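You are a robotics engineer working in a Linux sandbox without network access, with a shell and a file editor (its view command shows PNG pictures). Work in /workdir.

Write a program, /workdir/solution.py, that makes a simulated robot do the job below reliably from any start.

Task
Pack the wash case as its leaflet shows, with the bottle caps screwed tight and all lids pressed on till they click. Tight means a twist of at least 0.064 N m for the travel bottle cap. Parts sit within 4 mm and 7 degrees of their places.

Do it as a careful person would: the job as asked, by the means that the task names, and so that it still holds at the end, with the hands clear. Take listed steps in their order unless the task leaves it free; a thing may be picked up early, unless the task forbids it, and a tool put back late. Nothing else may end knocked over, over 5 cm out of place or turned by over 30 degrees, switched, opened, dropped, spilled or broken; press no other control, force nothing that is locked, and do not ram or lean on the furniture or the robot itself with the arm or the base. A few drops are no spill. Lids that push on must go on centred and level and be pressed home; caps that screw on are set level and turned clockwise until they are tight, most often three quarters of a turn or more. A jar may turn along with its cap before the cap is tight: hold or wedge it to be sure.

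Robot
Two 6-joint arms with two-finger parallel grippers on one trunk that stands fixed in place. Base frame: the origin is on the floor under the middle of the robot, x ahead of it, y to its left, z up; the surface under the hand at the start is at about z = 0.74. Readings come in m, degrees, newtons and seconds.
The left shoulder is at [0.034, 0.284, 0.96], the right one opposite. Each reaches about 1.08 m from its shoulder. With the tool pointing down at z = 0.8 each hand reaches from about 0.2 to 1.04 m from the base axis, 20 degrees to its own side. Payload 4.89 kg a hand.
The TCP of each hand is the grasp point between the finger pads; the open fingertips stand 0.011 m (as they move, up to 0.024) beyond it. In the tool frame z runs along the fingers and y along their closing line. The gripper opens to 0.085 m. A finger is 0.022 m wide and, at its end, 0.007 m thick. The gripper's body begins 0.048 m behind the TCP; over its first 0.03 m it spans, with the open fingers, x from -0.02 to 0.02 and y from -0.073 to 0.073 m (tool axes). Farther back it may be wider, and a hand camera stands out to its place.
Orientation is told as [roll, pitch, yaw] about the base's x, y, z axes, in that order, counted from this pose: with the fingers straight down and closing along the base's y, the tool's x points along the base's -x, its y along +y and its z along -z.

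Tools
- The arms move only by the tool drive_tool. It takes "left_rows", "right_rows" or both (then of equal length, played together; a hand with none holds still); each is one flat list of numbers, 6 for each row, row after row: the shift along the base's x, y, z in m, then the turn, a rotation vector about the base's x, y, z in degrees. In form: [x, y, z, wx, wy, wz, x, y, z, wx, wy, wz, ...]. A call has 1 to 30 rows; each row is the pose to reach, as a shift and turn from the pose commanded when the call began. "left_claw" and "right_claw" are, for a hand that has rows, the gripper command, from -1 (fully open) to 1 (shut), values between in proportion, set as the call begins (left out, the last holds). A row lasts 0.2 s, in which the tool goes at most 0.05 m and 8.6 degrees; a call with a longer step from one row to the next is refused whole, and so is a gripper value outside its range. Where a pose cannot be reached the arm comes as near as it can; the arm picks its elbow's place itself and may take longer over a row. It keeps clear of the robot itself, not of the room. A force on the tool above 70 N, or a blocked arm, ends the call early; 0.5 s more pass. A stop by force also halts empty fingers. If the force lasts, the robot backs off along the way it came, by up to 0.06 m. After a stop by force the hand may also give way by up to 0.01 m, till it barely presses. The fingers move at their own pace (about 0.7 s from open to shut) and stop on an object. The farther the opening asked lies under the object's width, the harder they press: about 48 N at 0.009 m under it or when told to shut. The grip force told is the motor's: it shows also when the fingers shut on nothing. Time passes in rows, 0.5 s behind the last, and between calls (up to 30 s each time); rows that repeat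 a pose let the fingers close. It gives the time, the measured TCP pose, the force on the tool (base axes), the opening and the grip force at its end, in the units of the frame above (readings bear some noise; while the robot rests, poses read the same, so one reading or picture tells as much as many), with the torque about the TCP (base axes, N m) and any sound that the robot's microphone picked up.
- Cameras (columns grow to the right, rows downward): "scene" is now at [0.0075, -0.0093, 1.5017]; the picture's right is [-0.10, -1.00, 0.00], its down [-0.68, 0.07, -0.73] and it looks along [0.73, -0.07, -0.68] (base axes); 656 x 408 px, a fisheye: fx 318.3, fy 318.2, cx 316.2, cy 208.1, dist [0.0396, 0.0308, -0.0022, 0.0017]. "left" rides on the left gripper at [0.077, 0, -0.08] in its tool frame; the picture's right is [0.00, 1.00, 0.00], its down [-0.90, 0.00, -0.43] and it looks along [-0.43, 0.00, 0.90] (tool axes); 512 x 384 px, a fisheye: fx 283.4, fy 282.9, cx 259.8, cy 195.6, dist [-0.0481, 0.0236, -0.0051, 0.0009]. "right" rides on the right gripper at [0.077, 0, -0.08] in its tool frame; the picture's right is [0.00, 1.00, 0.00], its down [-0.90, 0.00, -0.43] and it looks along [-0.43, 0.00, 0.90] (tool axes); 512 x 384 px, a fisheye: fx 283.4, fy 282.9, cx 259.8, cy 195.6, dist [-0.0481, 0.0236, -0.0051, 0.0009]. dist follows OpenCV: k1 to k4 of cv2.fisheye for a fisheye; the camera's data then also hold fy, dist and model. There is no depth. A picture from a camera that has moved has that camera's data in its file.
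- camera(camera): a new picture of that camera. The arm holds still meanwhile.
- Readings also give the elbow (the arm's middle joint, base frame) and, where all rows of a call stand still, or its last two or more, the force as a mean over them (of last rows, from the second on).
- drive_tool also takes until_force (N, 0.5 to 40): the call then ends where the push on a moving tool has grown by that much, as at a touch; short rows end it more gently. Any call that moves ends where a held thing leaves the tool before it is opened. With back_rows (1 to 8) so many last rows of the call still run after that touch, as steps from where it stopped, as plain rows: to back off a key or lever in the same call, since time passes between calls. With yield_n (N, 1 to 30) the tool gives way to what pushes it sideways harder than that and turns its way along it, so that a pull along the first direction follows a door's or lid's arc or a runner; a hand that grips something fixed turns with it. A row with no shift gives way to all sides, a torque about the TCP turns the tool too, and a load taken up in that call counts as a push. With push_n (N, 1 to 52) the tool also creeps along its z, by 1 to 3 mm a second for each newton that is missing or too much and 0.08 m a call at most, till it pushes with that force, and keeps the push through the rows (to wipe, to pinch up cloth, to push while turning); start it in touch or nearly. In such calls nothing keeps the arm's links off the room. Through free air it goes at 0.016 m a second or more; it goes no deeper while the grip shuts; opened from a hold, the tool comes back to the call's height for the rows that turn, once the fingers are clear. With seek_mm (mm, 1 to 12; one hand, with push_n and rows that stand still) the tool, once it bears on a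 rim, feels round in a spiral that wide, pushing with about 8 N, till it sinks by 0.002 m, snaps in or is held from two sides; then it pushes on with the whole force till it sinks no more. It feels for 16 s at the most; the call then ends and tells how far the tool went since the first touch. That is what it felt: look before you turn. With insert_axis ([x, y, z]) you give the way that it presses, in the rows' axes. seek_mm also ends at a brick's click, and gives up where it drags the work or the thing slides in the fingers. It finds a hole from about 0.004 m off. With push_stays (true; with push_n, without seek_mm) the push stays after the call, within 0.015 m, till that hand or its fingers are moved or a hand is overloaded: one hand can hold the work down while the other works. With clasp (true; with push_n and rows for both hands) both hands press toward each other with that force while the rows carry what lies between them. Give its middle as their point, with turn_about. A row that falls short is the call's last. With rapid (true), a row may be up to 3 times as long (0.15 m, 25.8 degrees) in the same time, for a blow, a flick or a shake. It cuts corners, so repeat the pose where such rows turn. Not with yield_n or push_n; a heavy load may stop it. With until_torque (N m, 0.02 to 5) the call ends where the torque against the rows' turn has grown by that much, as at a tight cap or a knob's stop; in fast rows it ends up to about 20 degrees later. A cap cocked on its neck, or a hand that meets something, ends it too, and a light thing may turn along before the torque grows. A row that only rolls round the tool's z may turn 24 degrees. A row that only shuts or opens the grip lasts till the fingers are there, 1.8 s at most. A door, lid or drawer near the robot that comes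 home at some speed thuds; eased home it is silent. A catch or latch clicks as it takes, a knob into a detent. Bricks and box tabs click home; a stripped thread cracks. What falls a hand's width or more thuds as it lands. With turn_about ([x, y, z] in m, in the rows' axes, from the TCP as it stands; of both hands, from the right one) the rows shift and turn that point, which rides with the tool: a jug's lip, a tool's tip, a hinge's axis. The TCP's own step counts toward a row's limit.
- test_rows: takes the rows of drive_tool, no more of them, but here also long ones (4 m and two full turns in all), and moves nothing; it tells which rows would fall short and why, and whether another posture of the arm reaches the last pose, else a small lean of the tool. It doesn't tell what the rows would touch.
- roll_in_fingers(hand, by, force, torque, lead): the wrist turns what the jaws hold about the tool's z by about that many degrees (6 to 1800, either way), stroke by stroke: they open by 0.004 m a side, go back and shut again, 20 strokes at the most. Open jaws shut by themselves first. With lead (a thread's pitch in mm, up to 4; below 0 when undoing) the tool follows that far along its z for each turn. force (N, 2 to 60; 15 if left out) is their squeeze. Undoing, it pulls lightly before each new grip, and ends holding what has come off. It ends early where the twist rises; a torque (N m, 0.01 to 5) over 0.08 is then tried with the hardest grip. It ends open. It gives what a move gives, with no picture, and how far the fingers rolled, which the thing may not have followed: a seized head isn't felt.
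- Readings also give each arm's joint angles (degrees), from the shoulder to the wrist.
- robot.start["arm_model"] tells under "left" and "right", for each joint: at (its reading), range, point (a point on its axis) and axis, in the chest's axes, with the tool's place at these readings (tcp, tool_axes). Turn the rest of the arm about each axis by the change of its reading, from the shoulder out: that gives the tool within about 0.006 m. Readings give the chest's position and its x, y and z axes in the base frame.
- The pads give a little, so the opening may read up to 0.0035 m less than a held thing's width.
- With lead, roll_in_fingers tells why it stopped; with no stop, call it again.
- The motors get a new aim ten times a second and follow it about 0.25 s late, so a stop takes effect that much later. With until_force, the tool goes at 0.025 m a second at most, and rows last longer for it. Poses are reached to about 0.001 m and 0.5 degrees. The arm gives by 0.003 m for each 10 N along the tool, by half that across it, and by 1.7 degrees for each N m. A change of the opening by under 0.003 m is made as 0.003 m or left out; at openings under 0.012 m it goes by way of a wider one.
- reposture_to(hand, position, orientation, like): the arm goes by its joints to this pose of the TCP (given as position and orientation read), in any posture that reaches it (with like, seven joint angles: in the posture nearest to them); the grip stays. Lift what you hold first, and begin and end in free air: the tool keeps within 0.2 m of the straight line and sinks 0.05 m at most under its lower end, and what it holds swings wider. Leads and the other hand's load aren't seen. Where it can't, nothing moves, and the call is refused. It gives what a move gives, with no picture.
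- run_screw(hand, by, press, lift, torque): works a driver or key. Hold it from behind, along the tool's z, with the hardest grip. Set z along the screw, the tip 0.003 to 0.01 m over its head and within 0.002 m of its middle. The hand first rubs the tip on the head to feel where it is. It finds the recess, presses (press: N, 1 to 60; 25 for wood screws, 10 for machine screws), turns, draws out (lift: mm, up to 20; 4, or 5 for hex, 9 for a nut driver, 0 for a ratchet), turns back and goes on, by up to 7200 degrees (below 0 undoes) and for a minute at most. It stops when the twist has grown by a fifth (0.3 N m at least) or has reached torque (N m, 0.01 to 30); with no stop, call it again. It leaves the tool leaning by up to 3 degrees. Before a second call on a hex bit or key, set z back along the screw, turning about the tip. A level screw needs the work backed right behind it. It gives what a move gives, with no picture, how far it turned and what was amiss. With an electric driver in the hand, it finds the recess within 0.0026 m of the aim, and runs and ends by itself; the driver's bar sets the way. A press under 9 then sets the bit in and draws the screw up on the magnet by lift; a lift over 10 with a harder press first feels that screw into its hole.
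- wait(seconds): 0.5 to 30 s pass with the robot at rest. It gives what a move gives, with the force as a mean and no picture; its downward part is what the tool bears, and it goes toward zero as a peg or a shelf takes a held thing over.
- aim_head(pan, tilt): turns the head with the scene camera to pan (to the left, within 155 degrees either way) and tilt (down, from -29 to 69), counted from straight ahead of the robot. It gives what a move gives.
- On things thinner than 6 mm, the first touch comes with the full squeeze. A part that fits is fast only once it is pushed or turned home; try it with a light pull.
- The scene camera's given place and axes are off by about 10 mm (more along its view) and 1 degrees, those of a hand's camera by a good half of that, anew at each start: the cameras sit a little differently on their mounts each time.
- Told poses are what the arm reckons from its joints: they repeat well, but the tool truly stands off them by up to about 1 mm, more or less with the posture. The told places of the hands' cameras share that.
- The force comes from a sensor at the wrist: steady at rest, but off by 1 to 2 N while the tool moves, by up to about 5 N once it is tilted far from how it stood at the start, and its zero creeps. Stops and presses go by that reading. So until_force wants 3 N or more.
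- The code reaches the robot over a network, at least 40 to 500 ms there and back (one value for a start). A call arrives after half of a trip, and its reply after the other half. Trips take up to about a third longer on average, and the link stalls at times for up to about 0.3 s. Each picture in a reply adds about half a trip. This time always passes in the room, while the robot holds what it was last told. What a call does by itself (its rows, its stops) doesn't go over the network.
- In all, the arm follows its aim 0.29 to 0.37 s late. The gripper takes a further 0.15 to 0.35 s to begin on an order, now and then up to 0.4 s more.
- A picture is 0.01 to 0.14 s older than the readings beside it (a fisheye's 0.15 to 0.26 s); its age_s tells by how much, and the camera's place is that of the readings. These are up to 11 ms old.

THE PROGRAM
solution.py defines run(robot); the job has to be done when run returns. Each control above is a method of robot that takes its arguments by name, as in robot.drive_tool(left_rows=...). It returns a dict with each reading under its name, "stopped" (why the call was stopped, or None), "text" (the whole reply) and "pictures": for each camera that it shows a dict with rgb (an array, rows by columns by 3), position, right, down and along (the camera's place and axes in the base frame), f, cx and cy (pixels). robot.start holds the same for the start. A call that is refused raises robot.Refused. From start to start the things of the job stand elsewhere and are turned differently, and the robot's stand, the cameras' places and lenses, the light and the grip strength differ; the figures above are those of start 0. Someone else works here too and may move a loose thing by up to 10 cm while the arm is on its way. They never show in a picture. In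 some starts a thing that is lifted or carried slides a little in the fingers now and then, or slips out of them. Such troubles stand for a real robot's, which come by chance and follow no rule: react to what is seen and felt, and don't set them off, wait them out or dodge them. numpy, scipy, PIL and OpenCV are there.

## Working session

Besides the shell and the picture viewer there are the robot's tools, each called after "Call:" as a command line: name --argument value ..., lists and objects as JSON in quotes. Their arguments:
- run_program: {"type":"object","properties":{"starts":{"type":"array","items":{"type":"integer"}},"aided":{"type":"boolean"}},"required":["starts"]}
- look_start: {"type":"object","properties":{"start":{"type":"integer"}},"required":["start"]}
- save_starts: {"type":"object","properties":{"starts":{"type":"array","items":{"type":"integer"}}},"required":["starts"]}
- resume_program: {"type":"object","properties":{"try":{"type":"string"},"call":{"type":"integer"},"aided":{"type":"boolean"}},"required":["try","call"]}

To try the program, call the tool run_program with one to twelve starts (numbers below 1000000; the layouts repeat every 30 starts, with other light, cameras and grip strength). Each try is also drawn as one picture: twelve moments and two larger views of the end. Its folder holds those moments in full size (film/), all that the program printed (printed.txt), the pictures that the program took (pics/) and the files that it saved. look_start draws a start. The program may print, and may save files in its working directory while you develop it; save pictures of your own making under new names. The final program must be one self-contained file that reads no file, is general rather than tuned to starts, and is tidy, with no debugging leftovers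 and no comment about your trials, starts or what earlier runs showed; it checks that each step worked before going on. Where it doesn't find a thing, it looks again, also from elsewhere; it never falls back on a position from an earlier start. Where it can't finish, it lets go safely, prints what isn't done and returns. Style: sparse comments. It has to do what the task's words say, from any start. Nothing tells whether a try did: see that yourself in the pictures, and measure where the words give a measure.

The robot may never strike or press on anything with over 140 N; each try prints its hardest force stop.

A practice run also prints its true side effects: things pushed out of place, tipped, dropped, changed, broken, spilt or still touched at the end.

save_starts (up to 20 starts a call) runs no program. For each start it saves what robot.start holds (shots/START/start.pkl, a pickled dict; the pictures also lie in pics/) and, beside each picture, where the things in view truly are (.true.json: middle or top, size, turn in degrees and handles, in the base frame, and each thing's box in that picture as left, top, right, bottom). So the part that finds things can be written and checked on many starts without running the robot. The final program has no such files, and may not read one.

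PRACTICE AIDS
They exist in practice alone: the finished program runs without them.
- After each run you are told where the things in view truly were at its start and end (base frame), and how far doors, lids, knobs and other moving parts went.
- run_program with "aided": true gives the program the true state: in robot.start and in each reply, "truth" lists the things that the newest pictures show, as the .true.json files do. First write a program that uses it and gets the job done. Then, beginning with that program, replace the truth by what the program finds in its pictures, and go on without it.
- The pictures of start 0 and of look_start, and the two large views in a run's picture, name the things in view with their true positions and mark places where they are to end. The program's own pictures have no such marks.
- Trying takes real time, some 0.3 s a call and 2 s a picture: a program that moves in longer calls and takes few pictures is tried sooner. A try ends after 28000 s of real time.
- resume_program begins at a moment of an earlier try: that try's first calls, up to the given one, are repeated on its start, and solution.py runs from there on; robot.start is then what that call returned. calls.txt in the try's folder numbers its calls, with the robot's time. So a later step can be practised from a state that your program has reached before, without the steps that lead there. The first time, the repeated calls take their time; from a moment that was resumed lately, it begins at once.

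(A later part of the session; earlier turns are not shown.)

```bash
cd /workdir/dev; wc -l src/*; cat src/10_base.py src/20_parts.py
```

```text
   92 src/10_base.py
  114 src/20_parts.py
  116 src/30_view.py
  175 src/35_fit.py
   84 src/40_arm.py
  272 src/45_world.py
  145 src/50_hand.py
  101 src/55_plan.py
  409 src/60_job.py
 1508 total
"""Packs the wash case as its leaflet shows, guided by the hand cameras and by touch."""
from dataclasses import dataclass, field
from functools import lru_cache

import cv2
import numpy as np
from scipy.spatial.transform import Rotation

MM = 0.001
TABLE = 0.74
UP = np.array([0.0, 0.0, 1.0])
FINGERS_DOWN = np.diag([-1.0, 1.0, -1.0, 1.0])


class Trouble(Exception):
    """A step did not work out."""


class Moved(Trouble):
    """Things no longer stand as they did when the step was planned."""


# ---------------------------------------------------------------- poses

def frame(shift=(0, 0, 0), turn=(0, 0, 0)):
    """Pose from a shift in metres and a rotation vector in degrees."""
    pose = np.eye(4)
    pose[:3, :3] = cv2.Rodrigues(np.radians(np.asarray(turn, float)))[0]
    pose[:3, 3] = shift
    return pose


def upright(x=0.0, y=0.0, z=0.0, yaw=0.0):
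    return frame((x, y, z), (0, 0, yaw))


def tool_pose(position, yaw, pitch=0.0, roll=0.0):
    return upright(*position, yaw) @ frame(turn=(0, pitch, 0)) @ frame(turn=(roll, 0, 0)) @ FINGERS_DOWN


def tool_angles(pose):
    return Rotation.from_matrix((pose @ FINGERS_DOWN)[:3, :3]).as_euler("ZYX", degrees=True)


def shifted(pose, shift):
    moved = np.array(pose)
    moved[..., :3, 3] += shift
    return moved


def lifted(pose, height):
    return shifted(pose, np.multiply.outer(height, UP))


def nudged(pose, shift, turn):
    """The pose shifted along, and turned in its place about, the base's axes."""
    return frame(pose[:3, 3] + shift, turn) @ shifted(pose, -pose[:3, 3])


def turn_between(a, b):
    return Rotation.from_matrix(b[:3, :3] @ a[:3, :3].T).as_rotvec(degrees=True)


def put(pose, points):
    return points @ np.swapaxes(pose[..., :3, :3], -1, -2) + pose[..., None, :3, 3]


def yaw_of(pose):
    return np.degrees(np.arctan2(pose[1, 0], pose[0, 0]))


def lean_of(pose):
    return np.degrees(np.arccos(np.clip(pose[2, 2], -1, 1)))


def wrap(angle):
    return (angle + 180) % 360 - 180


def norm(v):
    return np.linalg.norm(v, axis=-1)


def unit(v):
    return v / np.maximum(norm(v), 1e-12)[..., None]


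def dot(a, b):
    return (a * b).sum(-1)


inverse = np.linalg.inv
# ---------------------------------------------------------------- the things, in millimetres

CIRCLE = np.array([(np.cos(angle), np.sin(angle)) for angle in (np.arange(40) + 0.5) * np.pi / 20])


class Solid:
    """A rounded box or cylinder; each level is a height and how far the side is set in there."""

    def __init__(self, half_x, half_y, radius, levels, x=0.0, y=0.0):
        corners = np.sign(CIRCLE) * (half_x - radius, half_y - radius) + (x, y)
        self.points = MM * np.vstack([np.c_[corners + (radius - inset) * CIRCLE, np.full(40, z)]
                                      for z, inset in levels])
        low, high = levels[0][0], levels[-1][0]
        self.middle = MM * np.array([x, y, (low + high) / 2])
        self.core = MM * np.array([half_x - radius, half_y - radius])
        self.radius, self.half_height = MM * radius, MM * (high - low) / 2

    def distance(self, points):
        offset = np.abs(points - self.middle)
        x, y = offset[..., 0] - self.core[0], offset[..., 1] - self.core[1]
        side = np.hypot(np.maximum(x, 0), np.maximum(y, 0)) + np.minimum(np.maximum(x, y), 0) - self.radius
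        top = offset[..., 2] - self.half_height
        return np.hypot(np.maximum(side, 0), np.maximum(top, 0)) + np.minimum(np.maximum(side, top), 0)


def cylinder(radius, levels, x=0.0, y=0.0):
    return Solid(radius, radius, radius, levels, x, y)


@dataclass
class Hold:
    """A way to grip a part: its width there, the height of the fingertips, the way across it."""
    width: float
    tips: float
    yaw: float = 0.0
    aside: float = 0.0
    cost: float = 0.0


@dataclass
class Kind:
    colour: str
    seen: list
    holds: list = field(default_factory=list)
    squeeze: float = 8.0
    oblong: bool = False
    unseen: list = field(default_factory=list)
    holes: list = field(default_factory=list)

    def __post_init__(self):
        self.solids = self.seen + self.unseen
        self.points = np.vstack([solid.points for solid in self.solids])
        self.height = self.points[:, 2].max()
        self.radius = norm(self.points[:, :2]).max()

    def distance(self, points):
        return np.min([solid.distance(points) for solid in self.solids], axis=0)


def bottle(colour):
    return Kind(colour, [cylinder(18, [(0, 1), (1, 0), (64, 0), (70, 5)]), cylinder(10.5, [(70, 0), (83, 0)])],
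                [Hold(36, 42)])


def pot(colour):
    return Kind(colour, [cylinder(21, [(0, 1), (1, 0), (20.5, 0)]), cylinder(17.3, [(20, 0), (27.8, 0)])],
                [Hold(42, 11.5)])


TUBE = Kind("teal", [cylinder(12.6, [(0, 2), (2, 0), (94, 0), (96.8, 1.2), (98, 4)])], [Hold(25.5, 68)])
CAP = Kind("white", [cylinder(15, [(0, 0), (19.5, 0), (20.5, 1)])], [Hold(30, 6)])
POT_LID = Kind("white", [cylinder(21, [(0, 0), (15.6, 0), (16.3, 0.7)])], [Hold(42, 3.5)])
DISH = Kind("red", [Solid(40, 28, 5, [(0, 1.4), (1.4, 0), (10, 0)]), Solid(36.8, 24.8, 2, [(10, 0), (18.5, 0)])],
            [Hold(73.5, 11.5, 90, aside, abs(aside) / 30) for aside in (0, -15, 15)], oblong=True)
SOAP = Kind("soap", [Solid(31, 19, 7.5, [(0, 7), (2, 2), (7, 0), (17, 0), (22, 2), (24, 7)])],
            [Hold(62, 10, 90), Hold(38, 10, cost=0.5)], squeeze=4.5, oblong=True)
DISH_LID = Kind("red", [Solid(39.9, 27.9, 5, [(0, 0.5), (0.5, 0), (17.6, 0), (20.4, 1.2), (21.6, 4)])],
                [Hold(80, 10, 90, aside, abs(aside) / 30) for aside in (0, -19, 19)], oblong=True)
CASE_LID = Kind("navy", [Solid(39.1, 6.4, 1, [(105.3, 0), (114, 0)])]
                + [Solid(4.5, 6.4, 1, [(90, 0), (106, 0)], x) for x in (-34.6, 34.6)],
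                [Hold(13.5, 94)], squeeze=14, oblong=True, unseen=[Solid(109, 71.5, 8, [(0, 0), (90, 0)])])
CASE = Kind("tray", [Solid(105.2, 67.8, 6, [(25, 0), (34, 0)])], oblong=True,
            unseen=[Solid(109, 71.5, 8, [(0, 0), (25, 0)])],
            holes=[(-74.2, 32.3, 18.7), (-22.1, 32.3, 18.7), (30.1, 32.3, 18.7), (79.4, 32.3, 13.7)])


@dataclass
class Seat:
    """Where a part's foot belongs on its host; how much higher it stands on the rim, and when just set in."""
    x: float
    y: float
    z: float
    rim: float
    loose: float = 0.0
    fasten: str = ""


# The leaflet's steps in their order: name, kind, host, seat.
PACKING = [
    ("shampoo bottle", bottle("pink"), "wash case", Seat(-74.2, 32.3, 8, 26)),
    ("shower gel bottle", bottle("green"), "wash case", Seat(-22.1, 32.3, 8, 26)),
    ("conditioner bottle", bottle("yellow"), "wash case", Seat(30.1, 32.3, 8, 26)),
    *[(f"{name} bottle's cap", CAP, f"{name} bottle", Seat(0, 0, 70, 13, 5, "screw"))
      for name in ("shampoo", "shower gel", "conditioner")],
    ("toothbrush tube", TUBE, "wash case", Seat(79.4, 32.3, 5, 29)),
    ("day cream pot", pot("orange"), "wash case", Seat(-74.2, -31.1, 25, 9)),
    ("night cream pot", pot("purple"), "wash case", Seat(-19.1, -31.1, 25, 9)),
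    *[(f"{name} cream pot's lid", POT_LID, f"{name} cream pot", Seat(0, 0, 22, 6, 1, "press"))
      for name in ("day", "night")],
    ("soap dish", DISH, "wash case", Seat(54.1, -31.1, 26, 8)),
    ("soap", SOAP, "soap dish", Seat(0, 0, 5, 14, 4.5)),
    ("soap dish lid", DISH_LID, "soap dish", Seat(0, 0, 12, 7, 1, "press")),
    ("wash case lid", CASE_LID, "wash case", Seat(0, 0, 24, 10, 1, "press")),
]
```

```bash
cd /workdir/dev; cat src/30_view.py src/35_fit.py
```

```text
# ---------------------------------------------------------------- pictures

# Log red/green and log blue/green against the table's wood: a span, its tolerance, the least brightness.
COLOURS = {
    "wood": ((0.03, -0.05), (-0.02, 0.04), 0.03, -1.0),
    "pink": ((0.12, 0.35), (0.65, 0.57), 0.06, -1.5),
    "green": ((-0.42, 0.10), (-0.95, -0.10), 0.065, -1.8),
    "yellow": ((-0.10, -0.27), (0.02, -1.30), 0.07, -1.5),
    "orange": ((0.20, -0.20), (0.50, -0.85), 0.08, -1.8),
    "peach": ((0.11, -0.02), (0.26, -0.10), 0.035, -0.4),
    "purple": ((-0.04, 0.55), (0.22, 1.15), 0.07, -1.8),
    "teal": ((-0.55, 0.27), (-1.20, 0.30), 0.065, -1.8),
    "red": ((0.32, 0.23), (1.10, 0.24), 0.07, -1.5),
    "soap": ((-0.13, 0.115), (-0.165, 0.16), 0.02, -0.8),
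    "white": ((-0.16, 0.235), (-0.205, 0.285), 0.02, -0.6),
    "tray": ((-0.245, 0.33), (-0.285, 0.37), 0.02, -0.9),
    "navy": ((-0.33, 0.48), (-0.47, 0.66), 0.05, -2.2),
}

# What glare or shade can make of a colour, and how far that counts.
ALIKE = {"white": {"soap": 0.6}, "tray": {"white": 0.6}, "red": {"pink": 0.8}, "orange": {"peach": 0.9, "red": 0.6}}


def label_colours(rgb):
    logs = np.log(cv2.GaussianBlur(rgb, (0, 0), 0.8) + 8)
    tone = np.dstack([logs[..., 0] - logs[..., 1], logs[..., 2] - logs[..., 1], logs.max(-1)])
    sample = tone[::3, ::3].reshape(-1, 3)
    sample = sample[sample[:, 2] > 3.7]
    wood = np.array([0.205, -0.30, 4.7])
    for spread in (0.2, 0.12, 0.08):
        near = norm(sample[:, :2] - wood[:2]) < spread
        if near.sum() > 100:
            wood = np.median(sample[near], axis=0)
    a, b, light = cv2.split((tone - wood).astype(np.float32))
    best = np.full(a.shape, 3.0, np.float32)
    labels = np.full(a.shape, -1, np.int8)
    for index, ((a0, b0), (a1, b1), tolerance, darkest) in enumerate(COLOURS.values()):
        da, db = a1 - a0, b1 - b0
        along = np.clip(((a - a0) * da + (b - b0) * db) / (da * da + db * db), 0, 1)
        miss = np.hypot(a - a0 - along * da, b - b0 - along * db) / tolerance
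        better = (miss < best) & (light > darkest)
        best[better], labels[better] = miss[better], index
    return labels, light


def told_pose(picture):
    u, _, v = np.linalg.svd(np.c_[picture["right"], picture["down"], picture["along"]])
    pose = frame(picture["position"])
    pose[:3, :3] = u @ v
    return pose


class View:
    """A picture with its lens and place; a hand's picture also knows where the fingers were."""

    def __init__(self, picture, hand=None):
        self.rgb = np.asarray(picture["rgb"], np.float32)
        self.labels, self.light = label_colours(self.rgb)
        self.told = told_pose(picture)
        self.focus = np.array([picture["f"], picture["fy"]])
        self.centre = np.array([picture["cx"], picture["cy"]])
        self.lens = np.r_[np.asarray(picture["dist"], float)[::-1], 1.0]
        self.hand = hand
        if hand:
            self.tool, self.opening = hand.pose, hand.opening

    @property
    def pose(self):
        return self.tool @ self.hand.mount if self.hand else self.told

    def project(self, points):
        pose = self.pose
        local = (points - pose[:3, 3]) @ pose[:3, :3]
        off_axis = np.hypot(local[..., 0], local[..., 1]) + 1e-12
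        angle = np.minimum(np.arctan2(off_axis, local[..., 2]), 1.7)
        bent = angle * np.polyval(self.lens, angle * angle)
        return self.centre + self.focus * local[..., :2] * (bent / off_axis)[..., None]

    def rays(self, pixels):
        offset = (pixels - self.centre) / self.focus
        angle = norm(offset)
        for _ in range(6):
            angle = norm(offset) / np.polyval(self.lens, angle * angle)
        return np.c_[unit(offset) * np.sin(angle)[:, None], np.cos(angle)] @ self.pose[:3, :3].T

    def edges(self):
        """The direction of the edges as a doubled angle, of length near 1 on the crest of a clear one."""
        logs = np.log(cv2.GaussianBlur(self.rgb, (0, 0), 1.2) + 8)
        doubled = ((cv2.Sobel(logs, -1, 1, 0) + 1j * cv2.Sobel(logs, -1, 0, 1)) ** 2).sum(-1)
        doubled /= cv2.dilate(np.abs(doubled), np.ones((5, 5))) + 0.2
        return np.dstack([doubled.real, doubled.imag]).astype(np.float32)

    def remoteness(self, point):
        """The distance to a point, counted longer towards the picture's edge; infinite outside it."""
        half = np.array(self.labels.shape[::-1]) / 2
        offset = self.project(point) - half
        inside = (np.abs(offset) < half).all()
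        return norm(self.pose[:3, 3] - point) * (1 + (norm(offset) / 260) ** 2) if inside else np.inf

    def where(self, colour):
        weights = {colour: 1.0, **ALIKE.get(colour, {})}
        return np.array([weights.get(name, 0) for name in COLOURS] + [0], np.float32)[self.labels]

    def cover(self, clouds, grow=0):
        """Mask of the pixels that convex point clouds cover."""
        mask = np.zeros(self.labels.shape, np.uint8)
        for cloud in clouds:
            hull = cv2.convexHull(self.project(cloud).astype(np.float32))
            cv2.fillConvexPoly(mask, np.round(hull * 8).astype(np.int32), 1, shift=3)
        if grow:
            mask = cv2.dilate(mask, cv2.getStructuringElement(cv2.MORPH_ELLIPSE, (2 * grow + 1,) * 2))
        return mask


def sample(image, pixels, outside=0.0, smooth=cv2.INTER_LINEAR):
    return cv2.remap(image, pixels.astype(np.float32), None, smooth, borderValue=outside)
# ---------------------------------------------------------------- fitting shapes to pictures

def outline(view, kind, pose, count=90):
    """Points along a thing's silhouette, with its direction there, in the base frame."""
    to_camera = inverse(view.pose) @ pose
    hulls = []
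    for solid in kind.seen:
        local = put(to_camera, solid.points)
        if local[:, 2].min() < 0.01:
            return np.zeros((0, 3)), np.zeros((0, 3))
        flat = local[:, :2] / local[:, 2:]
        order = cv2.convexHull(flat.astype(np.float32), returnPoints=False).ravel()
        order = np.r_[order, order[0]]
        hulls.append((solid.points[order], flat[order]))
    spacing = sum(norm(np.diff(flat, axis=0)).sum() for _, flat in hulls) / (3 * count)
    points, directions = [], []
    for ring, seen in hulls:
        run = np.r_[0, np.cumsum(norm(np.diff(seen, axis=0)))]
        marks = np.arange(spacing / 2, run[-1], spacing)
        here = np.stack([np.interp(marks, run, axis) for axis in ring.T], -1)
        along = unit(np.diff(ring, axis=0)[np.searchsorted(run, marks) - 1])
        local = put(to_camera, here)
        keep = np.ones(len(here), bool)
        for other, flat in hulls:
            if other is not ring:
                sides = unit(np.diff(flat, axis=0))
                offset = (local[:, :2] / local[:, 2:])[:, None] - flat[:-1]
                keep &= (sides[:, 0] * offset[..., 1] - sides[:, 1] * offset[..., 0]).min(1) < -0.002
        points.append(here[keep])
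        directions.append(along[keep])
    chosen = np.linspace(0, sum(map(len, points)), count, endpoint=False).astype(int)
    points, directions = [np.vstack(points)[chosen]], [np.vstack(directions)[chosen]]
    for x, y, radius in kind.holes:
        points.append(np.c_[MM * ((x, y) + radius * CIRCLE), np.full(len(CIRCLE), kind.height)])
        directions.append(np.c_[CIRCLE[:, ::-1] * (-1, 1), np.zeros(len(CIRCLE))])
    return put(pose, np.vstack(points)), np.vstack(directions) @ pose[:3, :3].T


def trace(view, own, hidden, points, directions, reach, lenient=False):
    """Looks across an outline for the edge of the colour `own`; if lenient, any clear edge will do instead.

    Gives the visible points, their normals in the picture, and the pixels of the edge (NaN if none).
    """
    pixels = view.project(points)
    height, width = hidden.shape
    column, row = np.clip(np.round(pixels).astype(int), 0, (width - 1, height - 1)).T
    shown = (hidden[row, column] == 0) & (np.abs(pixels - (width / 2, height / 2)) < (width / 2 - 5, height / 2 - 5)).all(1)
    points, pixels = points[shown], pixels[shown]
    if not len(points):
        return points, pixels, pixels
    along = unit(view.project(points + 1e-4 * directions[shown]) - pixels)
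    normals = along[:, ::-1] * (1, -1)
    steps = np.arange(-reach - 4, reach + 4.1, 0.5)
    line = pixels[:, None] + normals[:, None] * steps[:, None]
    colour = sum(sample(view.rgb, line + aside * along[:, None], smooth=cv2.INTER_CUBIC) for aside in (-1.3, 0, 1.3))
    colour = (colour + np.roll(colour, 1, 1) + np.roll(colour, -1, 1)) / 9
    own = cv2.blur(sample(own, line), (4, 1))
    change = np.roll(colour, -1, 1) - np.roll(colour, 1, 1)
    # Shading changes brightness, the edge changes hue too: brightness counts less.
    brighter = dot(change, unit(np.roll(colour, 4, 1) + 1))
    strength = np.sqrt(np.maximum(dot(change, change) - 0.92 * brighter ** 2, 0))
    before, after = np.roll(strength, 1, 1), np.roll(strength, -1, 1)
    contrast = np.roll(own, 5, 1) - 0.8 * np.roll(own, -5, 1)
    usable = (contrast > 0.3) & (strength > 1.2)
    if lenient:
        usable |= (contrast > -0.2) & (strength > max(2.5, 3.5 * np.percentile(strength, 30)))
    usable &= (strength >= before) & (strength > after) & (np.abs(steps) <= reach) & (sample(hidden, line, 1) == 0)
    score = usable * np.maximum(contrast, 0.25) * np.sqrt(strength) * np.exp(-0.5 * (steps / reach) ** 2)
    best = np.arange(len(points)), score.argmax(1)
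    bend = np.minimum(before[best] + after[best] - 2 * strength[best], -1e-6)
    offset = steps[best[1]] + 0.25 * (before[best] - after[best]) / bend
    return points, normals, pixels + normals * np.where(usable[best], offset, np.nan)[:, None]


@dataclass
class Fit:
    pose: np.ndarray
    shown: int
    matched: int

    @property
    def share(self):
        return self.matched / (self.shown + 5)

    @property
    def sure(self):
        return self.matched >= 28 and self.share >= 0.52

    @property
    def absent(self):
        return self.shown >= 45 and self.share < 0.25


def fit(kind, pose, views, masks, give, about=None, floor=0.0, reach=12.0, lenient=False, calibrate=False):
    """Moves `pose` till the outline lies on the edges in all views.

    `give` is how far it is expected to move along (mm) and round (degrees) the axes of `about`.
    With `calibrate`, the mount of the views' camera is corrected as well.
    """
    about = pose if about is None else about
    relative = inverse(about) @ pose
    scale = np.r_[give, np.array([8, 8, 8, 1, 1, 1]) * calibrate] * np.tile(np.repeat([MM, np.pi / 180], 3), 2)
    owns = [view.where(kind.colour) for view in views]
    state = np.zeros(12)
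    hand = views[0].hand
    mount = hand.mount if calibrate else None
    for span in np.maximum(reach * 0.6 ** np.arange(np.ceil(np.log(reach / 2) / np.log(1 / 0.6)) + 2), 2):
        rows, misses, shown = [], [], 0
        for view, own, hidden in zip(views, owns, masks):
            points, directions = outline(view, kind, pose, 160 if kind is CASE else 90)
            above = points[:, 2] > floor
            points, normals, edges = trace(view, own, hidden, points[above], directions[above], span, lenient)
            shown += len(points)
            found = np.isfinite(edges[:, 0])
            points, normals, edges = points[found], normals[found], edges[found]
            pixels = view.project(points)
            slope = dot(view.project(points + 1e-5 * np.eye(3)[:, None]) - pixels, normals).T / 1e-5
            pivot, camera = (pose @ inverse(relative))[:3, 3], view.pose
            rows.append(np.c_[slope @ about[:3, :3], np.cross(points - pivot, slope) @ about[:3, :3],
                              -slope @ camera[:3, :3], -np.cross(points - camera[:3, 3], slope) @ camera[:3, :3]])
            misses.append(dot(edges - pixels, normals))
        rows, misses = np.vstack(rows) * scale, np.concatenate(misses)
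        step = np.zeros(12)
        for tolerance in (1.0, 0.5, 0.25, 0.25):
            weighted = rows.T / (1 + ((misses - rows @ step) / (span * tolerance)) ** 2)
            step = np.linalg.solve(weighted @ rows + np.eye(12), weighted @ misses - state)
        state += step
        change = state * scale
        pose = about @ frame(change[:3], np.degrees(change[3:6])) @ relative
        if calibrate:
            hand.mount = mount @ frame(change[6:9], np.degrees(change[9:]))
    return Fit(pose, shown, int((np.abs(misses - rows @ step) < 1.1).sum()))


class Imprint:
    """The edges that a part shows when just gripped, from which to tell how it has slid between the pads."""

    def __init__(self, part, view, hidden):
        edges = view.edges()
        own = view.cover([put(part.pose, solid.points) for solid in part.kind.seen], 2) > hidden
        rows, columns = np.argwhere(own & (norm(edges) > 0.55)).T
        chosen = slice(None, None, len(rows) // 500 + 1)
        self.edges = edges[rows[chosen], columns[chosen]]
        rays = view.rays(np.c_[columns, rows][chosen])
        points = view.pose[:3, 3] + rays[:, None] * np.arange(0.05, 0.25, MM / 2)[:, None]
        gaps = np.min([solid.distance(put(inverse(part.pose), points)) for solid in part.kind.seen], axis=0)
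        points = points[np.arange(len(points)), np.maximum(gaps, 0).argmin(1)]
        self.points = put(inverse(part.pose), points)
        pads = part.pose @ upright(0, part.hold.aside * MM, (part.hold.tips + 8) * MM)
        pads = upright(*pads[:3, 3], tool_angles(view.tool)[0])
        self.pads_in_tool, self.part_in_pads = inverse(view.tool) @ pads, inverse(pads) @ part.pose

    def slid(self, slides):
        """The part's poses in the tool frame after slides: across and up (mm), and round the closing line."""
        poses = np.tile(np.eye(4), (len(slides), 1, 1))
        poses[:, :3, :3] = Rotation.from_euler("y", slides[:, 2:], degrees=True).as_matrix()
        poses[:, (0, 2), 3] = slides[:, :2] * MM
        return self.pads_in_tool @ poses @ self.part_in_pads

    def follow(self, view, local):
        """The part's pose in the tool frame if one matches clearly better than `local`, else None."""
        if len(self.points) < 30:
            return None
        edges = view.edges()

        def match(poses):
            return dot(sample(edges, view.project(put(view.tool @ poses, self.points))), self.edges).mean(1)

        best = np.array([0, -5, 0])
        for steps, size in ((8, 1.0), (3, 0.3)):
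            grid = np.stack(np.meshgrid(*[np.arange(-steps, steps + 1)] * 3), -1).reshape(-1, 3)
            slides = best + grid * size * (0.7, 1.0, 1.5)
            scores = match(self.slid(slides)) - 0.012 * norm(slides / (1.5, 4, 3))
            best = slides[scores.argmax()]
        return self.slid(best[None])[0] if match(local[None])[0] < 0.72 * scores.max() else None
```

```bash
cd /workdir/dev; cat src/40_arm.py src/45_world.py
```

```text
# ---------------------------------------------------------------- the arm and the gripper

def tip_reach(opening):
    """How far the fingertips stand beyond the TCP."""
    return np.sqrt(0.0575 ** 2 - (opening / 2 - 0.0055) ** 2) - 0.033


def link(sections, spacing):
    """Surface points of a bar through sections (half width in x, y from, y to, z), all in mm."""
    sections = np.array(sections, float)
    points = []
    for start, end in zip(sections, sections[1:]):
        for half, inner, outer, z in np.linspace(start, end, int(np.abs(end - start).max() / spacing) + 2):
            points += [(x, y, z) for x in np.linspace(-half, half, int(2 * half / spacing) + 2) for y in (inner, outer)]
    return MM * np.array(points)


@lru_cache(maxsize=None)
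def gripper(opening):
    """The gripper's convex pieces as point clouds in the tool frame."""
    pad, tip = opening / 2 / MM, tip_reach(opening) / MM
    elbow = 73 - 0.0021 * (85 - 2 * pad) ** 2
    finger = [link([(11, pad, pad + 7.5, tip), (11, pad, pad + 7.5, tip - 38)], 7),
              link([(7.5, pad + 7, pad + 13, tip - 6), (7.5, pad + 7, pad + 13, tip - 40)], 8),
              link([(18, pad + 2, pad + 14, tip - 38), (16, pad + 1, pad + 31, tip - 45),
                    (15, pad + 18, pad + 33, tip - 54)], 9),
              link([(15, pad + 18, pad + 33, tip - 54), (15, elbow - 18, elbow, tip - 92)], 15),
              link([(20, pad + 1, pad + 15, tip - 44), (20, 6, 21, -75)], 20)]
    palm = link([(16, -18, 18, -48), (20, -42, 42, -78)], 16)
    return finger + [piece * (1, -1, 1) for piece in finger] + [palm]


# The hand's body, its camera and the block opposite, as spheres in the tool frame.
HAND_SPHERES = MM * np.array([(0, 0, -125, 46), (0, 0, -165, 44), (0, 0, -205, 44), (78, 0, -96, 21),
                              (52, 0, -110, 12), (-42, 0, -92, 21), (-42, 0, -108, 21)])


def hand_points(opening, load=None):
    """Middles and radii of spheres that stand for the hand and what it holds."""
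    points = np.vstack(gripper(opening) + ([] if load is None else [load]) + [HAND_SPHERES[:, :3]])
    return points, np.r_[np.zeros(len(points) - len(HAND_SPHERES)), HAND_SPHERES[:, 3]]


def grasp(hold, turn, tilt):
    """The tool's pose in the frame of a part that it grips, tilted about the closing line."""
    off_middle = np.clip(tilt / 4, -6, 6)
    height = hold.tips + (11 - abs(off_middle)) * abs(np.sin(np.radians(tilt)))
    return (upright(0, hold.aside * MM, height * MM) @ tool_pose((0, 0, 0), hold.yaw + turn, tilt)
            @ frame((off_middle * MM, 0, -tip_reach(hold.width * MM))))


@dataclass
class Posture:
    """What the arm does for each of some tool poses."""
    reachable: np.ndarray
    bend: np.ndarray
    wrist: np.ndarray
    yaw: np.ndarray
    joints: np.ndarray


def posture(side, poses):
    axis, across = poses[..., :3, 2], poses[..., :3, 0]
    base = np.array([0.06, 0.42 * side, 0.96])
    outer = poses[..., :3, 3] - 0.2422 * axis
    span = outer - base
    heading = (np.arctan2(span[..., 1], span[..., 0])
               + side * np.arcsin(np.minimum(0.134 / norm(span[..., :2]), 1)))
    ahead = np.stack([np.cos(heading), np.sin(heading), 0 * heading], -1)
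    normal = np.cross(UP, ahead)
    middle_axis = unit(np.cross(axis, normal))
    inner = outer - 0.1 * middle_axis
    out, up = dot(inner - base, ahead), inner[..., 2] - base[2]
    bend = np.arccos(np.clip((out ** 2 + up ** 2 - 0.425 ** 2 - 0.392 ** 2) / (2 * 0.425 * 0.392), -1, 1))
    shoulder = np.arctan2(out, up) - np.arctan2(0.392 * np.sin(bend), 0.425 + 0.392 * np.cos(bend))
    elbow = base + 0.425 * (np.sin(shoulder)[..., None] * ahead + np.cos(shoulder)[..., None] * UP)
    forearm_end = inner + 0.134 * side * normal
    wrist = np.degrees(np.arctan2(dot(np.cross(middle_axis, across), axis), -dot(middle_axis, across)))
    yaw = np.degrees(np.arctan2(-poses[..., 0, 1], poses[..., 1, 1]))
    yaw = wrist + np.degrees(heading) + wrap(yaw - wrist - np.degrees(heading))
    bend = np.degrees(bend)
    reachable = (bend > 14) & (bend < 135) & (np.abs(wrist) < 168) & (np.abs(dot(axis, normal)) < 0.92)
    joints = np.stack([outer, inner, forearm_end, (2 * forearm_end + elbow) / 3, elbow], -2)
    return Posture(reachable, bend, wrist, yaw, joints)
# ---------------------------------------------------------------- the table and what stands on it

TABLE_SIZE = np.array([0.60, 1.05])


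def plan_grid(pose, size, cell, z):
    """Points of a level grid round `pose`; rows run along its x."""
    x, y = np.meshgrid(*(np.arange(-(n // 2), n // 2 + 1) * cell for n in np.round(np.divide(size, cell))),
                       indexing="ij")
    return put(pose, np.stack([x, y, np.full(x.shape, z - pose[2, 3])], -1))


def find_table(views, guess=None):
    """Pose of the table top: the rectangle of its size that holds the most wood."""
    marks = [np.where(view.labels == 0, 1, -0.05 * (view.light > -0.6)).astype(np.float32) for view in views]
    stages = [(0.01, 2.0, 30, 0.6)] * (guess is None) + [(0.004, 0.5, 5, 0.05), (0.002, 0.15, 3, 0.008)]
    pose = upright(0.7, 0, TABLE) if guess is None else guess
    for cell, step, steps, slack in stages:
        size = np.round(TABLE_SIZE / cell / 2).astype(int) * 2 + 1
        extent = TABLE_SIZE + 2 * slack + (0.9 if slack > 0.1 else 0.06)
        grid = plan_grid(pose, extent, cell, TABLE)
        wood = sum(sample(mark, view.project(grid)) for view, mark in zip(views, marks))
        middle = (np.array(wood.shape[::-1]) - 1) / 2
        best = -np.inf
        for yaw in np.arange(-steps, steps + 1) * step:
            turned = cv2.warpAffine(wood, cv2.getRotationMatrix2D(middle, -yaw, 1), wood.shape[::-1])
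            held = cv2.blur(turned, tuple(size[::-1]), borderType=cv2.BORDER_CONSTANT)
            _, most, _, at = cv2.minMaxLoc(held)
            if most > best:
                best, found = most, pose @ upright(yaw=yaw) @ upright(*((at - middle)[::-1] * cell))
        pose = found
    return pose if best > 0.2 else None


def find_leaflet(views, table):
    """Pose of the middle of the leaflet's lower edge: the foremost place of its size that hides the wood."""
    best = -np.inf
    for yaw in np.arange(-15, 16, 1.5):
        pose = table @ upright(0.19, 0, 0, yaw)
        grid = plan_grid(pose, (0.36, 0.64), 0.004, TABLE)
        wood = np.max([sample(view.where("wood"), view.project(grid)) for view in views], axis=0)
        score = -cv2.blur(wood, (103, 47)) - 0.004 * np.arange(len(grid))[:, None] / 4
        score = score[23:-23, 52:-52]
        if score.max() > best:
            at = np.unravel_index(score.argmax(), score.shape)
            best, found = score.max(), upright(*grid[23:, 52:][at], yaw_of(pose)) @ upright(-0.093)
    return found


# The walls in the table's frame, and the leaflet on its stand in its own.
BACK_WALL, LEFT_WALL, LEFT_WALL_END = 0.325, 0.548, -0.64
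LEAFLET_SLOPE, LEAFLET_HEIGHT, LEAFLET_HALF_WIDTH, LEAFLET_DEPTH = 0.52, 0.27, 0.215, 0.195
LEAFLET = np.array([(x, y, z) for z in np.linspace(0, LEAFLET_HEIGHT, 6) for x in (LEAFLET_SLOPE * z, LEAFLET_DEPTH)
                    for y in np.linspace(-LEAFLET_HALF_WIDTH, LEAFLET_HALF_WIDTH, 8)])

# How far a pose is expected to be off: along (mm) and round (degrees) the thing's own axes.
NEARLY = np.array([6, 6, 0, 0, 0, 8])
ROUGHLY = np.array([15, 15, 0, 0, 0, 8])
GRIPPED = np.array([1, 1, 0, 0, 0, 0.4])
SEATED = np.array([0.7, 0.7, 0, 0, 0, 0.7])
FIXED = np.zeros(6)


class Thing:
    """A part on the table, in the case or in a hand; its pose is None while it is not known."""

    def __init__(self, name, kind, host=None, seat=None):
        self.name, self.kind, self.host, self.seat = name, kind, host, seat
        self.parent = self.local = self.last_seen = self.hold = self.imprint = None
        self.seen_from = np.inf
        self.sought = self.done = False

    @property
    def pose(self):
        if self.parent is None:
            return self.local
        return None if self.parent.pose is None else self.parent.pose @ self.local

    def set(self, pose, parent=None):
        self.parent = parent
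        self.local = inverse(parent.pose) @ pose if parent else pose

    def lose(self):
        self.last_seen = self.middle if self.pose is not None else self.last_seen
        self.set(None)
        self.seen_from, self.sought = np.inf, False

    @property
    def middle(self):
        return put(self.pose, self.kind.seen[0].middle[None])[0]

    @property
    def home(self):
        return self.host.pose @ frame(MM * np.array([self.seat.x, self.seat.y, self.seat.z]))

    def stands_on(self, other):
        return isinstance(self.parent, Thing) and (self.parent is other or self.parent.stands_on(other))

    @property
    def floor(self):
        """The height under which the tray hides it."""
        return TABLE + CASE.height + 0.5 * MM if isinstance(self.parent, Thing) else 0.0

    def clouds(self):
        return [np.maximum(put(self.pose, solid.points), (-9, -9, self.floor)) for solid in self.kind.solids]


class World:
    def __init__(self, things):
        self.things = things
        self.table = self.leaflet = None

    def known(self):
        return [thing for thing in self.things if thing.pose is not None]

    def missing(self):
        return [thing for thing in self.things if thing.local is None]

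    def standing(self):
        return [thing for thing in self.known() if not isinstance(thing.parent, Hand)]

    def skyline(self):
        tops = [put(thing.pose, thing.kind.points)[:, 2].max() for thing in self.standing()]
        return max(tops + [TABLE + CASE_LID.height]) + 0.014

    def on_table(self, points, margin=0.0):
        return (np.abs(put(inverse(self.table), points)[..., :2]) < TABLE_SIZE / 2 - margin).all(-1)

    def room_gap(self, points):
        x, y, _ = np.moveaxis(put(inverse(self.table), points), -1, 0)
        walls = np.minimum(np.maximum(LEFT_WALL - y, LEFT_WALL_END - x), BACK_WALL - x)
        x, y, z = np.moveaxis(put(inverse(self.leaflet), points), -1, 0)
        face = (LEAFLET_SLOPE * z - x) / np.hypot(1, LEAFLET_SLOPE)
        return np.minimum(walls, np.max([face, np.abs(y) - LEAFLET_HALF_WIDTH, z - LEAFLET_HEIGHT], axis=0))

    def crowding(self, hand, poses, opening, load=None, ignore=None, margin=0.5 * MM):
        """A cost for each tool pose that grows as the arm nears things; infinite if out of reach or touching."""
        cost = np.full(len(poses), np.inf)
        arm = posture(hand.side, poses)
        index = np.flatnonzero(arm.reachable)
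        local, radii = hand_points(opening, load)
        points = np.concatenate([put(poses[index], local), arm.joints[index]], 1)
        radii = np.r_[radii, np.full(arm.joints.shape[1], 0.06)]
        room = (self.room_gap(points) - radii).min(1)
        lowest = points[..., 2] - radii
        fine = (room > 7 * MM) & (lowest.min(1) > TABLE + 1.5 * MM)
        index, points, room, lowest = index[fine], points[fine], room[fine], lowest[fine]
        total = (np.maximum(0.03 - room, 0) / 0.012) ** 2 + (np.maximum(28 - arm.bend[index], 0) / 14) ** 2
        total += (np.maximum(np.abs(arm.wrist[index]) - 140, 0) / 25) ** 2
        for thing in self.standing():
            if thing is not ignore:
                middle = put(thing.pose, UP[None] * thing.kind.height / 2)[0]
                reach = np.hypot(thing.kind.radius, thing.kind.height / 2) + 0.01
                rows, columns = np.nonzero(lowest < middle[2] + reach)
                near = norm(points[rows, columns] - middle) < reach + radii[columns]
                rows, columns = rows[near], columns[near]
                gaps = thing.kind.distance(put(inverse(thing.pose), points[rows, columns])) - radii[columns]
                gap = np.ones(len(index))
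                np.minimum.at(gap, rows, gaps)
                total += np.where(gap > margin, (np.maximum(7 * MM - gap, 0) / (4 * MM)) ** 2, np.inf)
        cost[index] = total
        return cost

    @staticmethod
    def fingers(view):
        pieces = [put(view.tool, piece) for piece in gripper(view.opening)] if view.hand else []
        return view.cover(pieces, 3 if view.hand and view.hand.calibrated else 14)

    def hidden(self, view, thing):
        """Mask of where the picture cannot show the thing's outline."""
        points = np.vstack(thing.clouds()[:len(thing.kind.seen)])[::7]
        rays = np.linspace(points, view.pose[:3, 3], 48)[1:]
        clouds = []
        for other in self.known():
            if other is not thing:
                in_front = not thing.stands_on(other) and other.kind.distance(put(inverse(other.pose), rays)).min() < 4 * MM
                if in_front or other.stands_on(thing) or other.kind.colour == thing.kind.colour:
                    clouds += other.clouds()
        return view.cover(clouds, 2) | self.fingers(view)

    def measure(self, thing, views, give, guess=None, **options):
        """Fits the thing to the views that show it best; its known pose stays as it is."""
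        options.setdefault("lenient", guess is None)
        known = thing.local
        if guess is not None:
            thing.set(guess, thing.parent)
        pose, middle = thing.pose, thing.middle
        views = [view for view in sorted(views, key=lambda view: view.remoteness(middle))[:4]
                 if view.remoteness(middle) < 1.2]
        masks = [self.hidden(view, thing) for view in views]
        thing.local = known
        if not views:
            return Fit(pose, 0, 0)
        give = give * np.array([1, 1, 1, 1, 1, thing.kind.oblong])
        return fit(thing.kind, pose, views, masks, give, floor=thing.floor, **options)

    def candidates(self, kind, views, count):
        """Upright poses on the table at which the kind's colour fills its shape, and little round it."""
        cell = 4 * MM if kind is CASE else 2.5 * MM
        clouds = [put(self.leaflet, LEAFLET)] + [cloud for thing in self.known() for cloud in thing.clouds()]
        frees = [1 - (view.cover(clouds, 1) | self.fingers(view)).astype(np.float32) for view in views]
        shape = kind.seen[0]
        layers = []
        for level in (0.9,) if kind.oblong else (-0.9, 0.9):
            grid = plan_grid(self.table, TABLE_SIZE, cell, TABLE + shape.middle[2] + shape.half_height * level)
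            own = shown = 0
            for view, free in zip(views, frees):
                pixels = view.project(grid)
                own, shown = own + sample(view.where(kind.colour) * free, pixels), shown + sample(free, pixels)
            layers.append((own, shown))
        filled = np.mean([own / (shown + 0.25) for own, shown in layers], axis=0)
        size = 2 * (norm(shape.core) + shape.radius)
        best, yaws = np.zeros(filled.shape), np.zeros(filled.shape)
        for yaw in range(0, 180, 6) if kind.oblong else (0,):
            depth = shape.distance(plan_grid(upright(yaw=-yaw), (size + 0.03,) * 2, cell, shape.middle[2]))
            inner, outer = depth < 0, (depth > 5 * MM) & (depth < 14 * MM)
            patch = inner / inner.sum() - 0.5 * outer / outer.sum()
            score = cv2.filter2D(filled, -1, patch, borderType=cv2.BORDER_CONSTANT)
            yaws[score > best] = yaw
            best = np.maximum(best, score)
        best *= self.on_table(grid, 0.4 * shape.radius)
        found = []
        while len(found) < count and best.max() > 0.2:
            at = np.unravel_index(best.argmax(), best.shape)
            found.append(upright(*grid[at][:2], TABLE, yaw_of(self.table) + yaws[at]))
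            best[norm(grid - grid[at]) < max(0.6 * size, 0.025)] = 0
        return found

    def search(self, views, things=None):
        """Looks for the missing things in the views, the large and plain ones first."""
        for thing in sorted(things or self.missing(), key=lambda t: (t.kind.colour == "white", -t.kind.radius)):
            guesses = self.candidates(thing.kind, views, 5 if thing.kind.colour == "white" else 3)
            if thing.kind is CASE:
                guesses += [guess @ upright(yaw=180) for guess in guesses]
            fits = [self.measure(thing, views, ROUGHLY, guess, reach=14 if thing.kind is CASE else 8)
                    for guess in guesses]
            fits = [found for found in fits if found.sure and self.plausible(thing, found.pose, views)]
            if fits:
                thing.set(max(fits, key=lambda found: found.share).pose)
                thing.seen_from = min(view.remoteness(thing.middle) for view in views)

    def plausible(self, thing, pose, views):
        """Whether the place is free, and whether a red part is hollow just if it should be."""
        middle = put(pose, thing.kind.seen[0].middle[None])
        if any(other.kind.distance(put(inverse(other.pose), middle))[0] < 3 * MM for other in self.standing()):
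            return False
        return thing.kind.colour != "red" or (hollowness(pose, views) > 0.12) == (thing.kind is DISH)

    def observe(self, view, wanted=()):
        """Checks the loose things that the view shows, and looks for those that are missing."""
        for thing in [thing for thing in self.known() if thing.parent is None]:
            remoteness = view.remoteness(thing.middle)
            if remoteness < 0.55:
                found = self.measure(thing, [view], NEARLY, reach=8)
                moved = norm(found.pose[:3, 3] - thing.pose[:3, 3]) > 4 * MM
                if found.sure and (moved or thing in wanted or remoteness < thing.seen_from):
                    thing.set(found.pose)
                    thing.seen_from = remoteness
                elif found.absent:
                    thing.lose()
        self.search([view])


def hollowness(pose, views):
    """How sharply the brightness changes across the top of a red part: little on the lid, much in the dish."""
    grid = plan_grid(pose, (0.068, 0.044), 2 * MM, pose[2, 3] + 0.02)
    for view in sorted(views, key=lambda view: view.remoteness(pose[:3, 3])):
        pixels = view.project(grid)
        red = cv2.erode(sample(view.where("red"), pixels), np.ones((3, 3))) > 0.7
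        if red.mean() > 0.35:
            return np.percentile(np.hypot(*np.gradient(sample(view.light, pixels)))[red], 90)
    return 0.0
```

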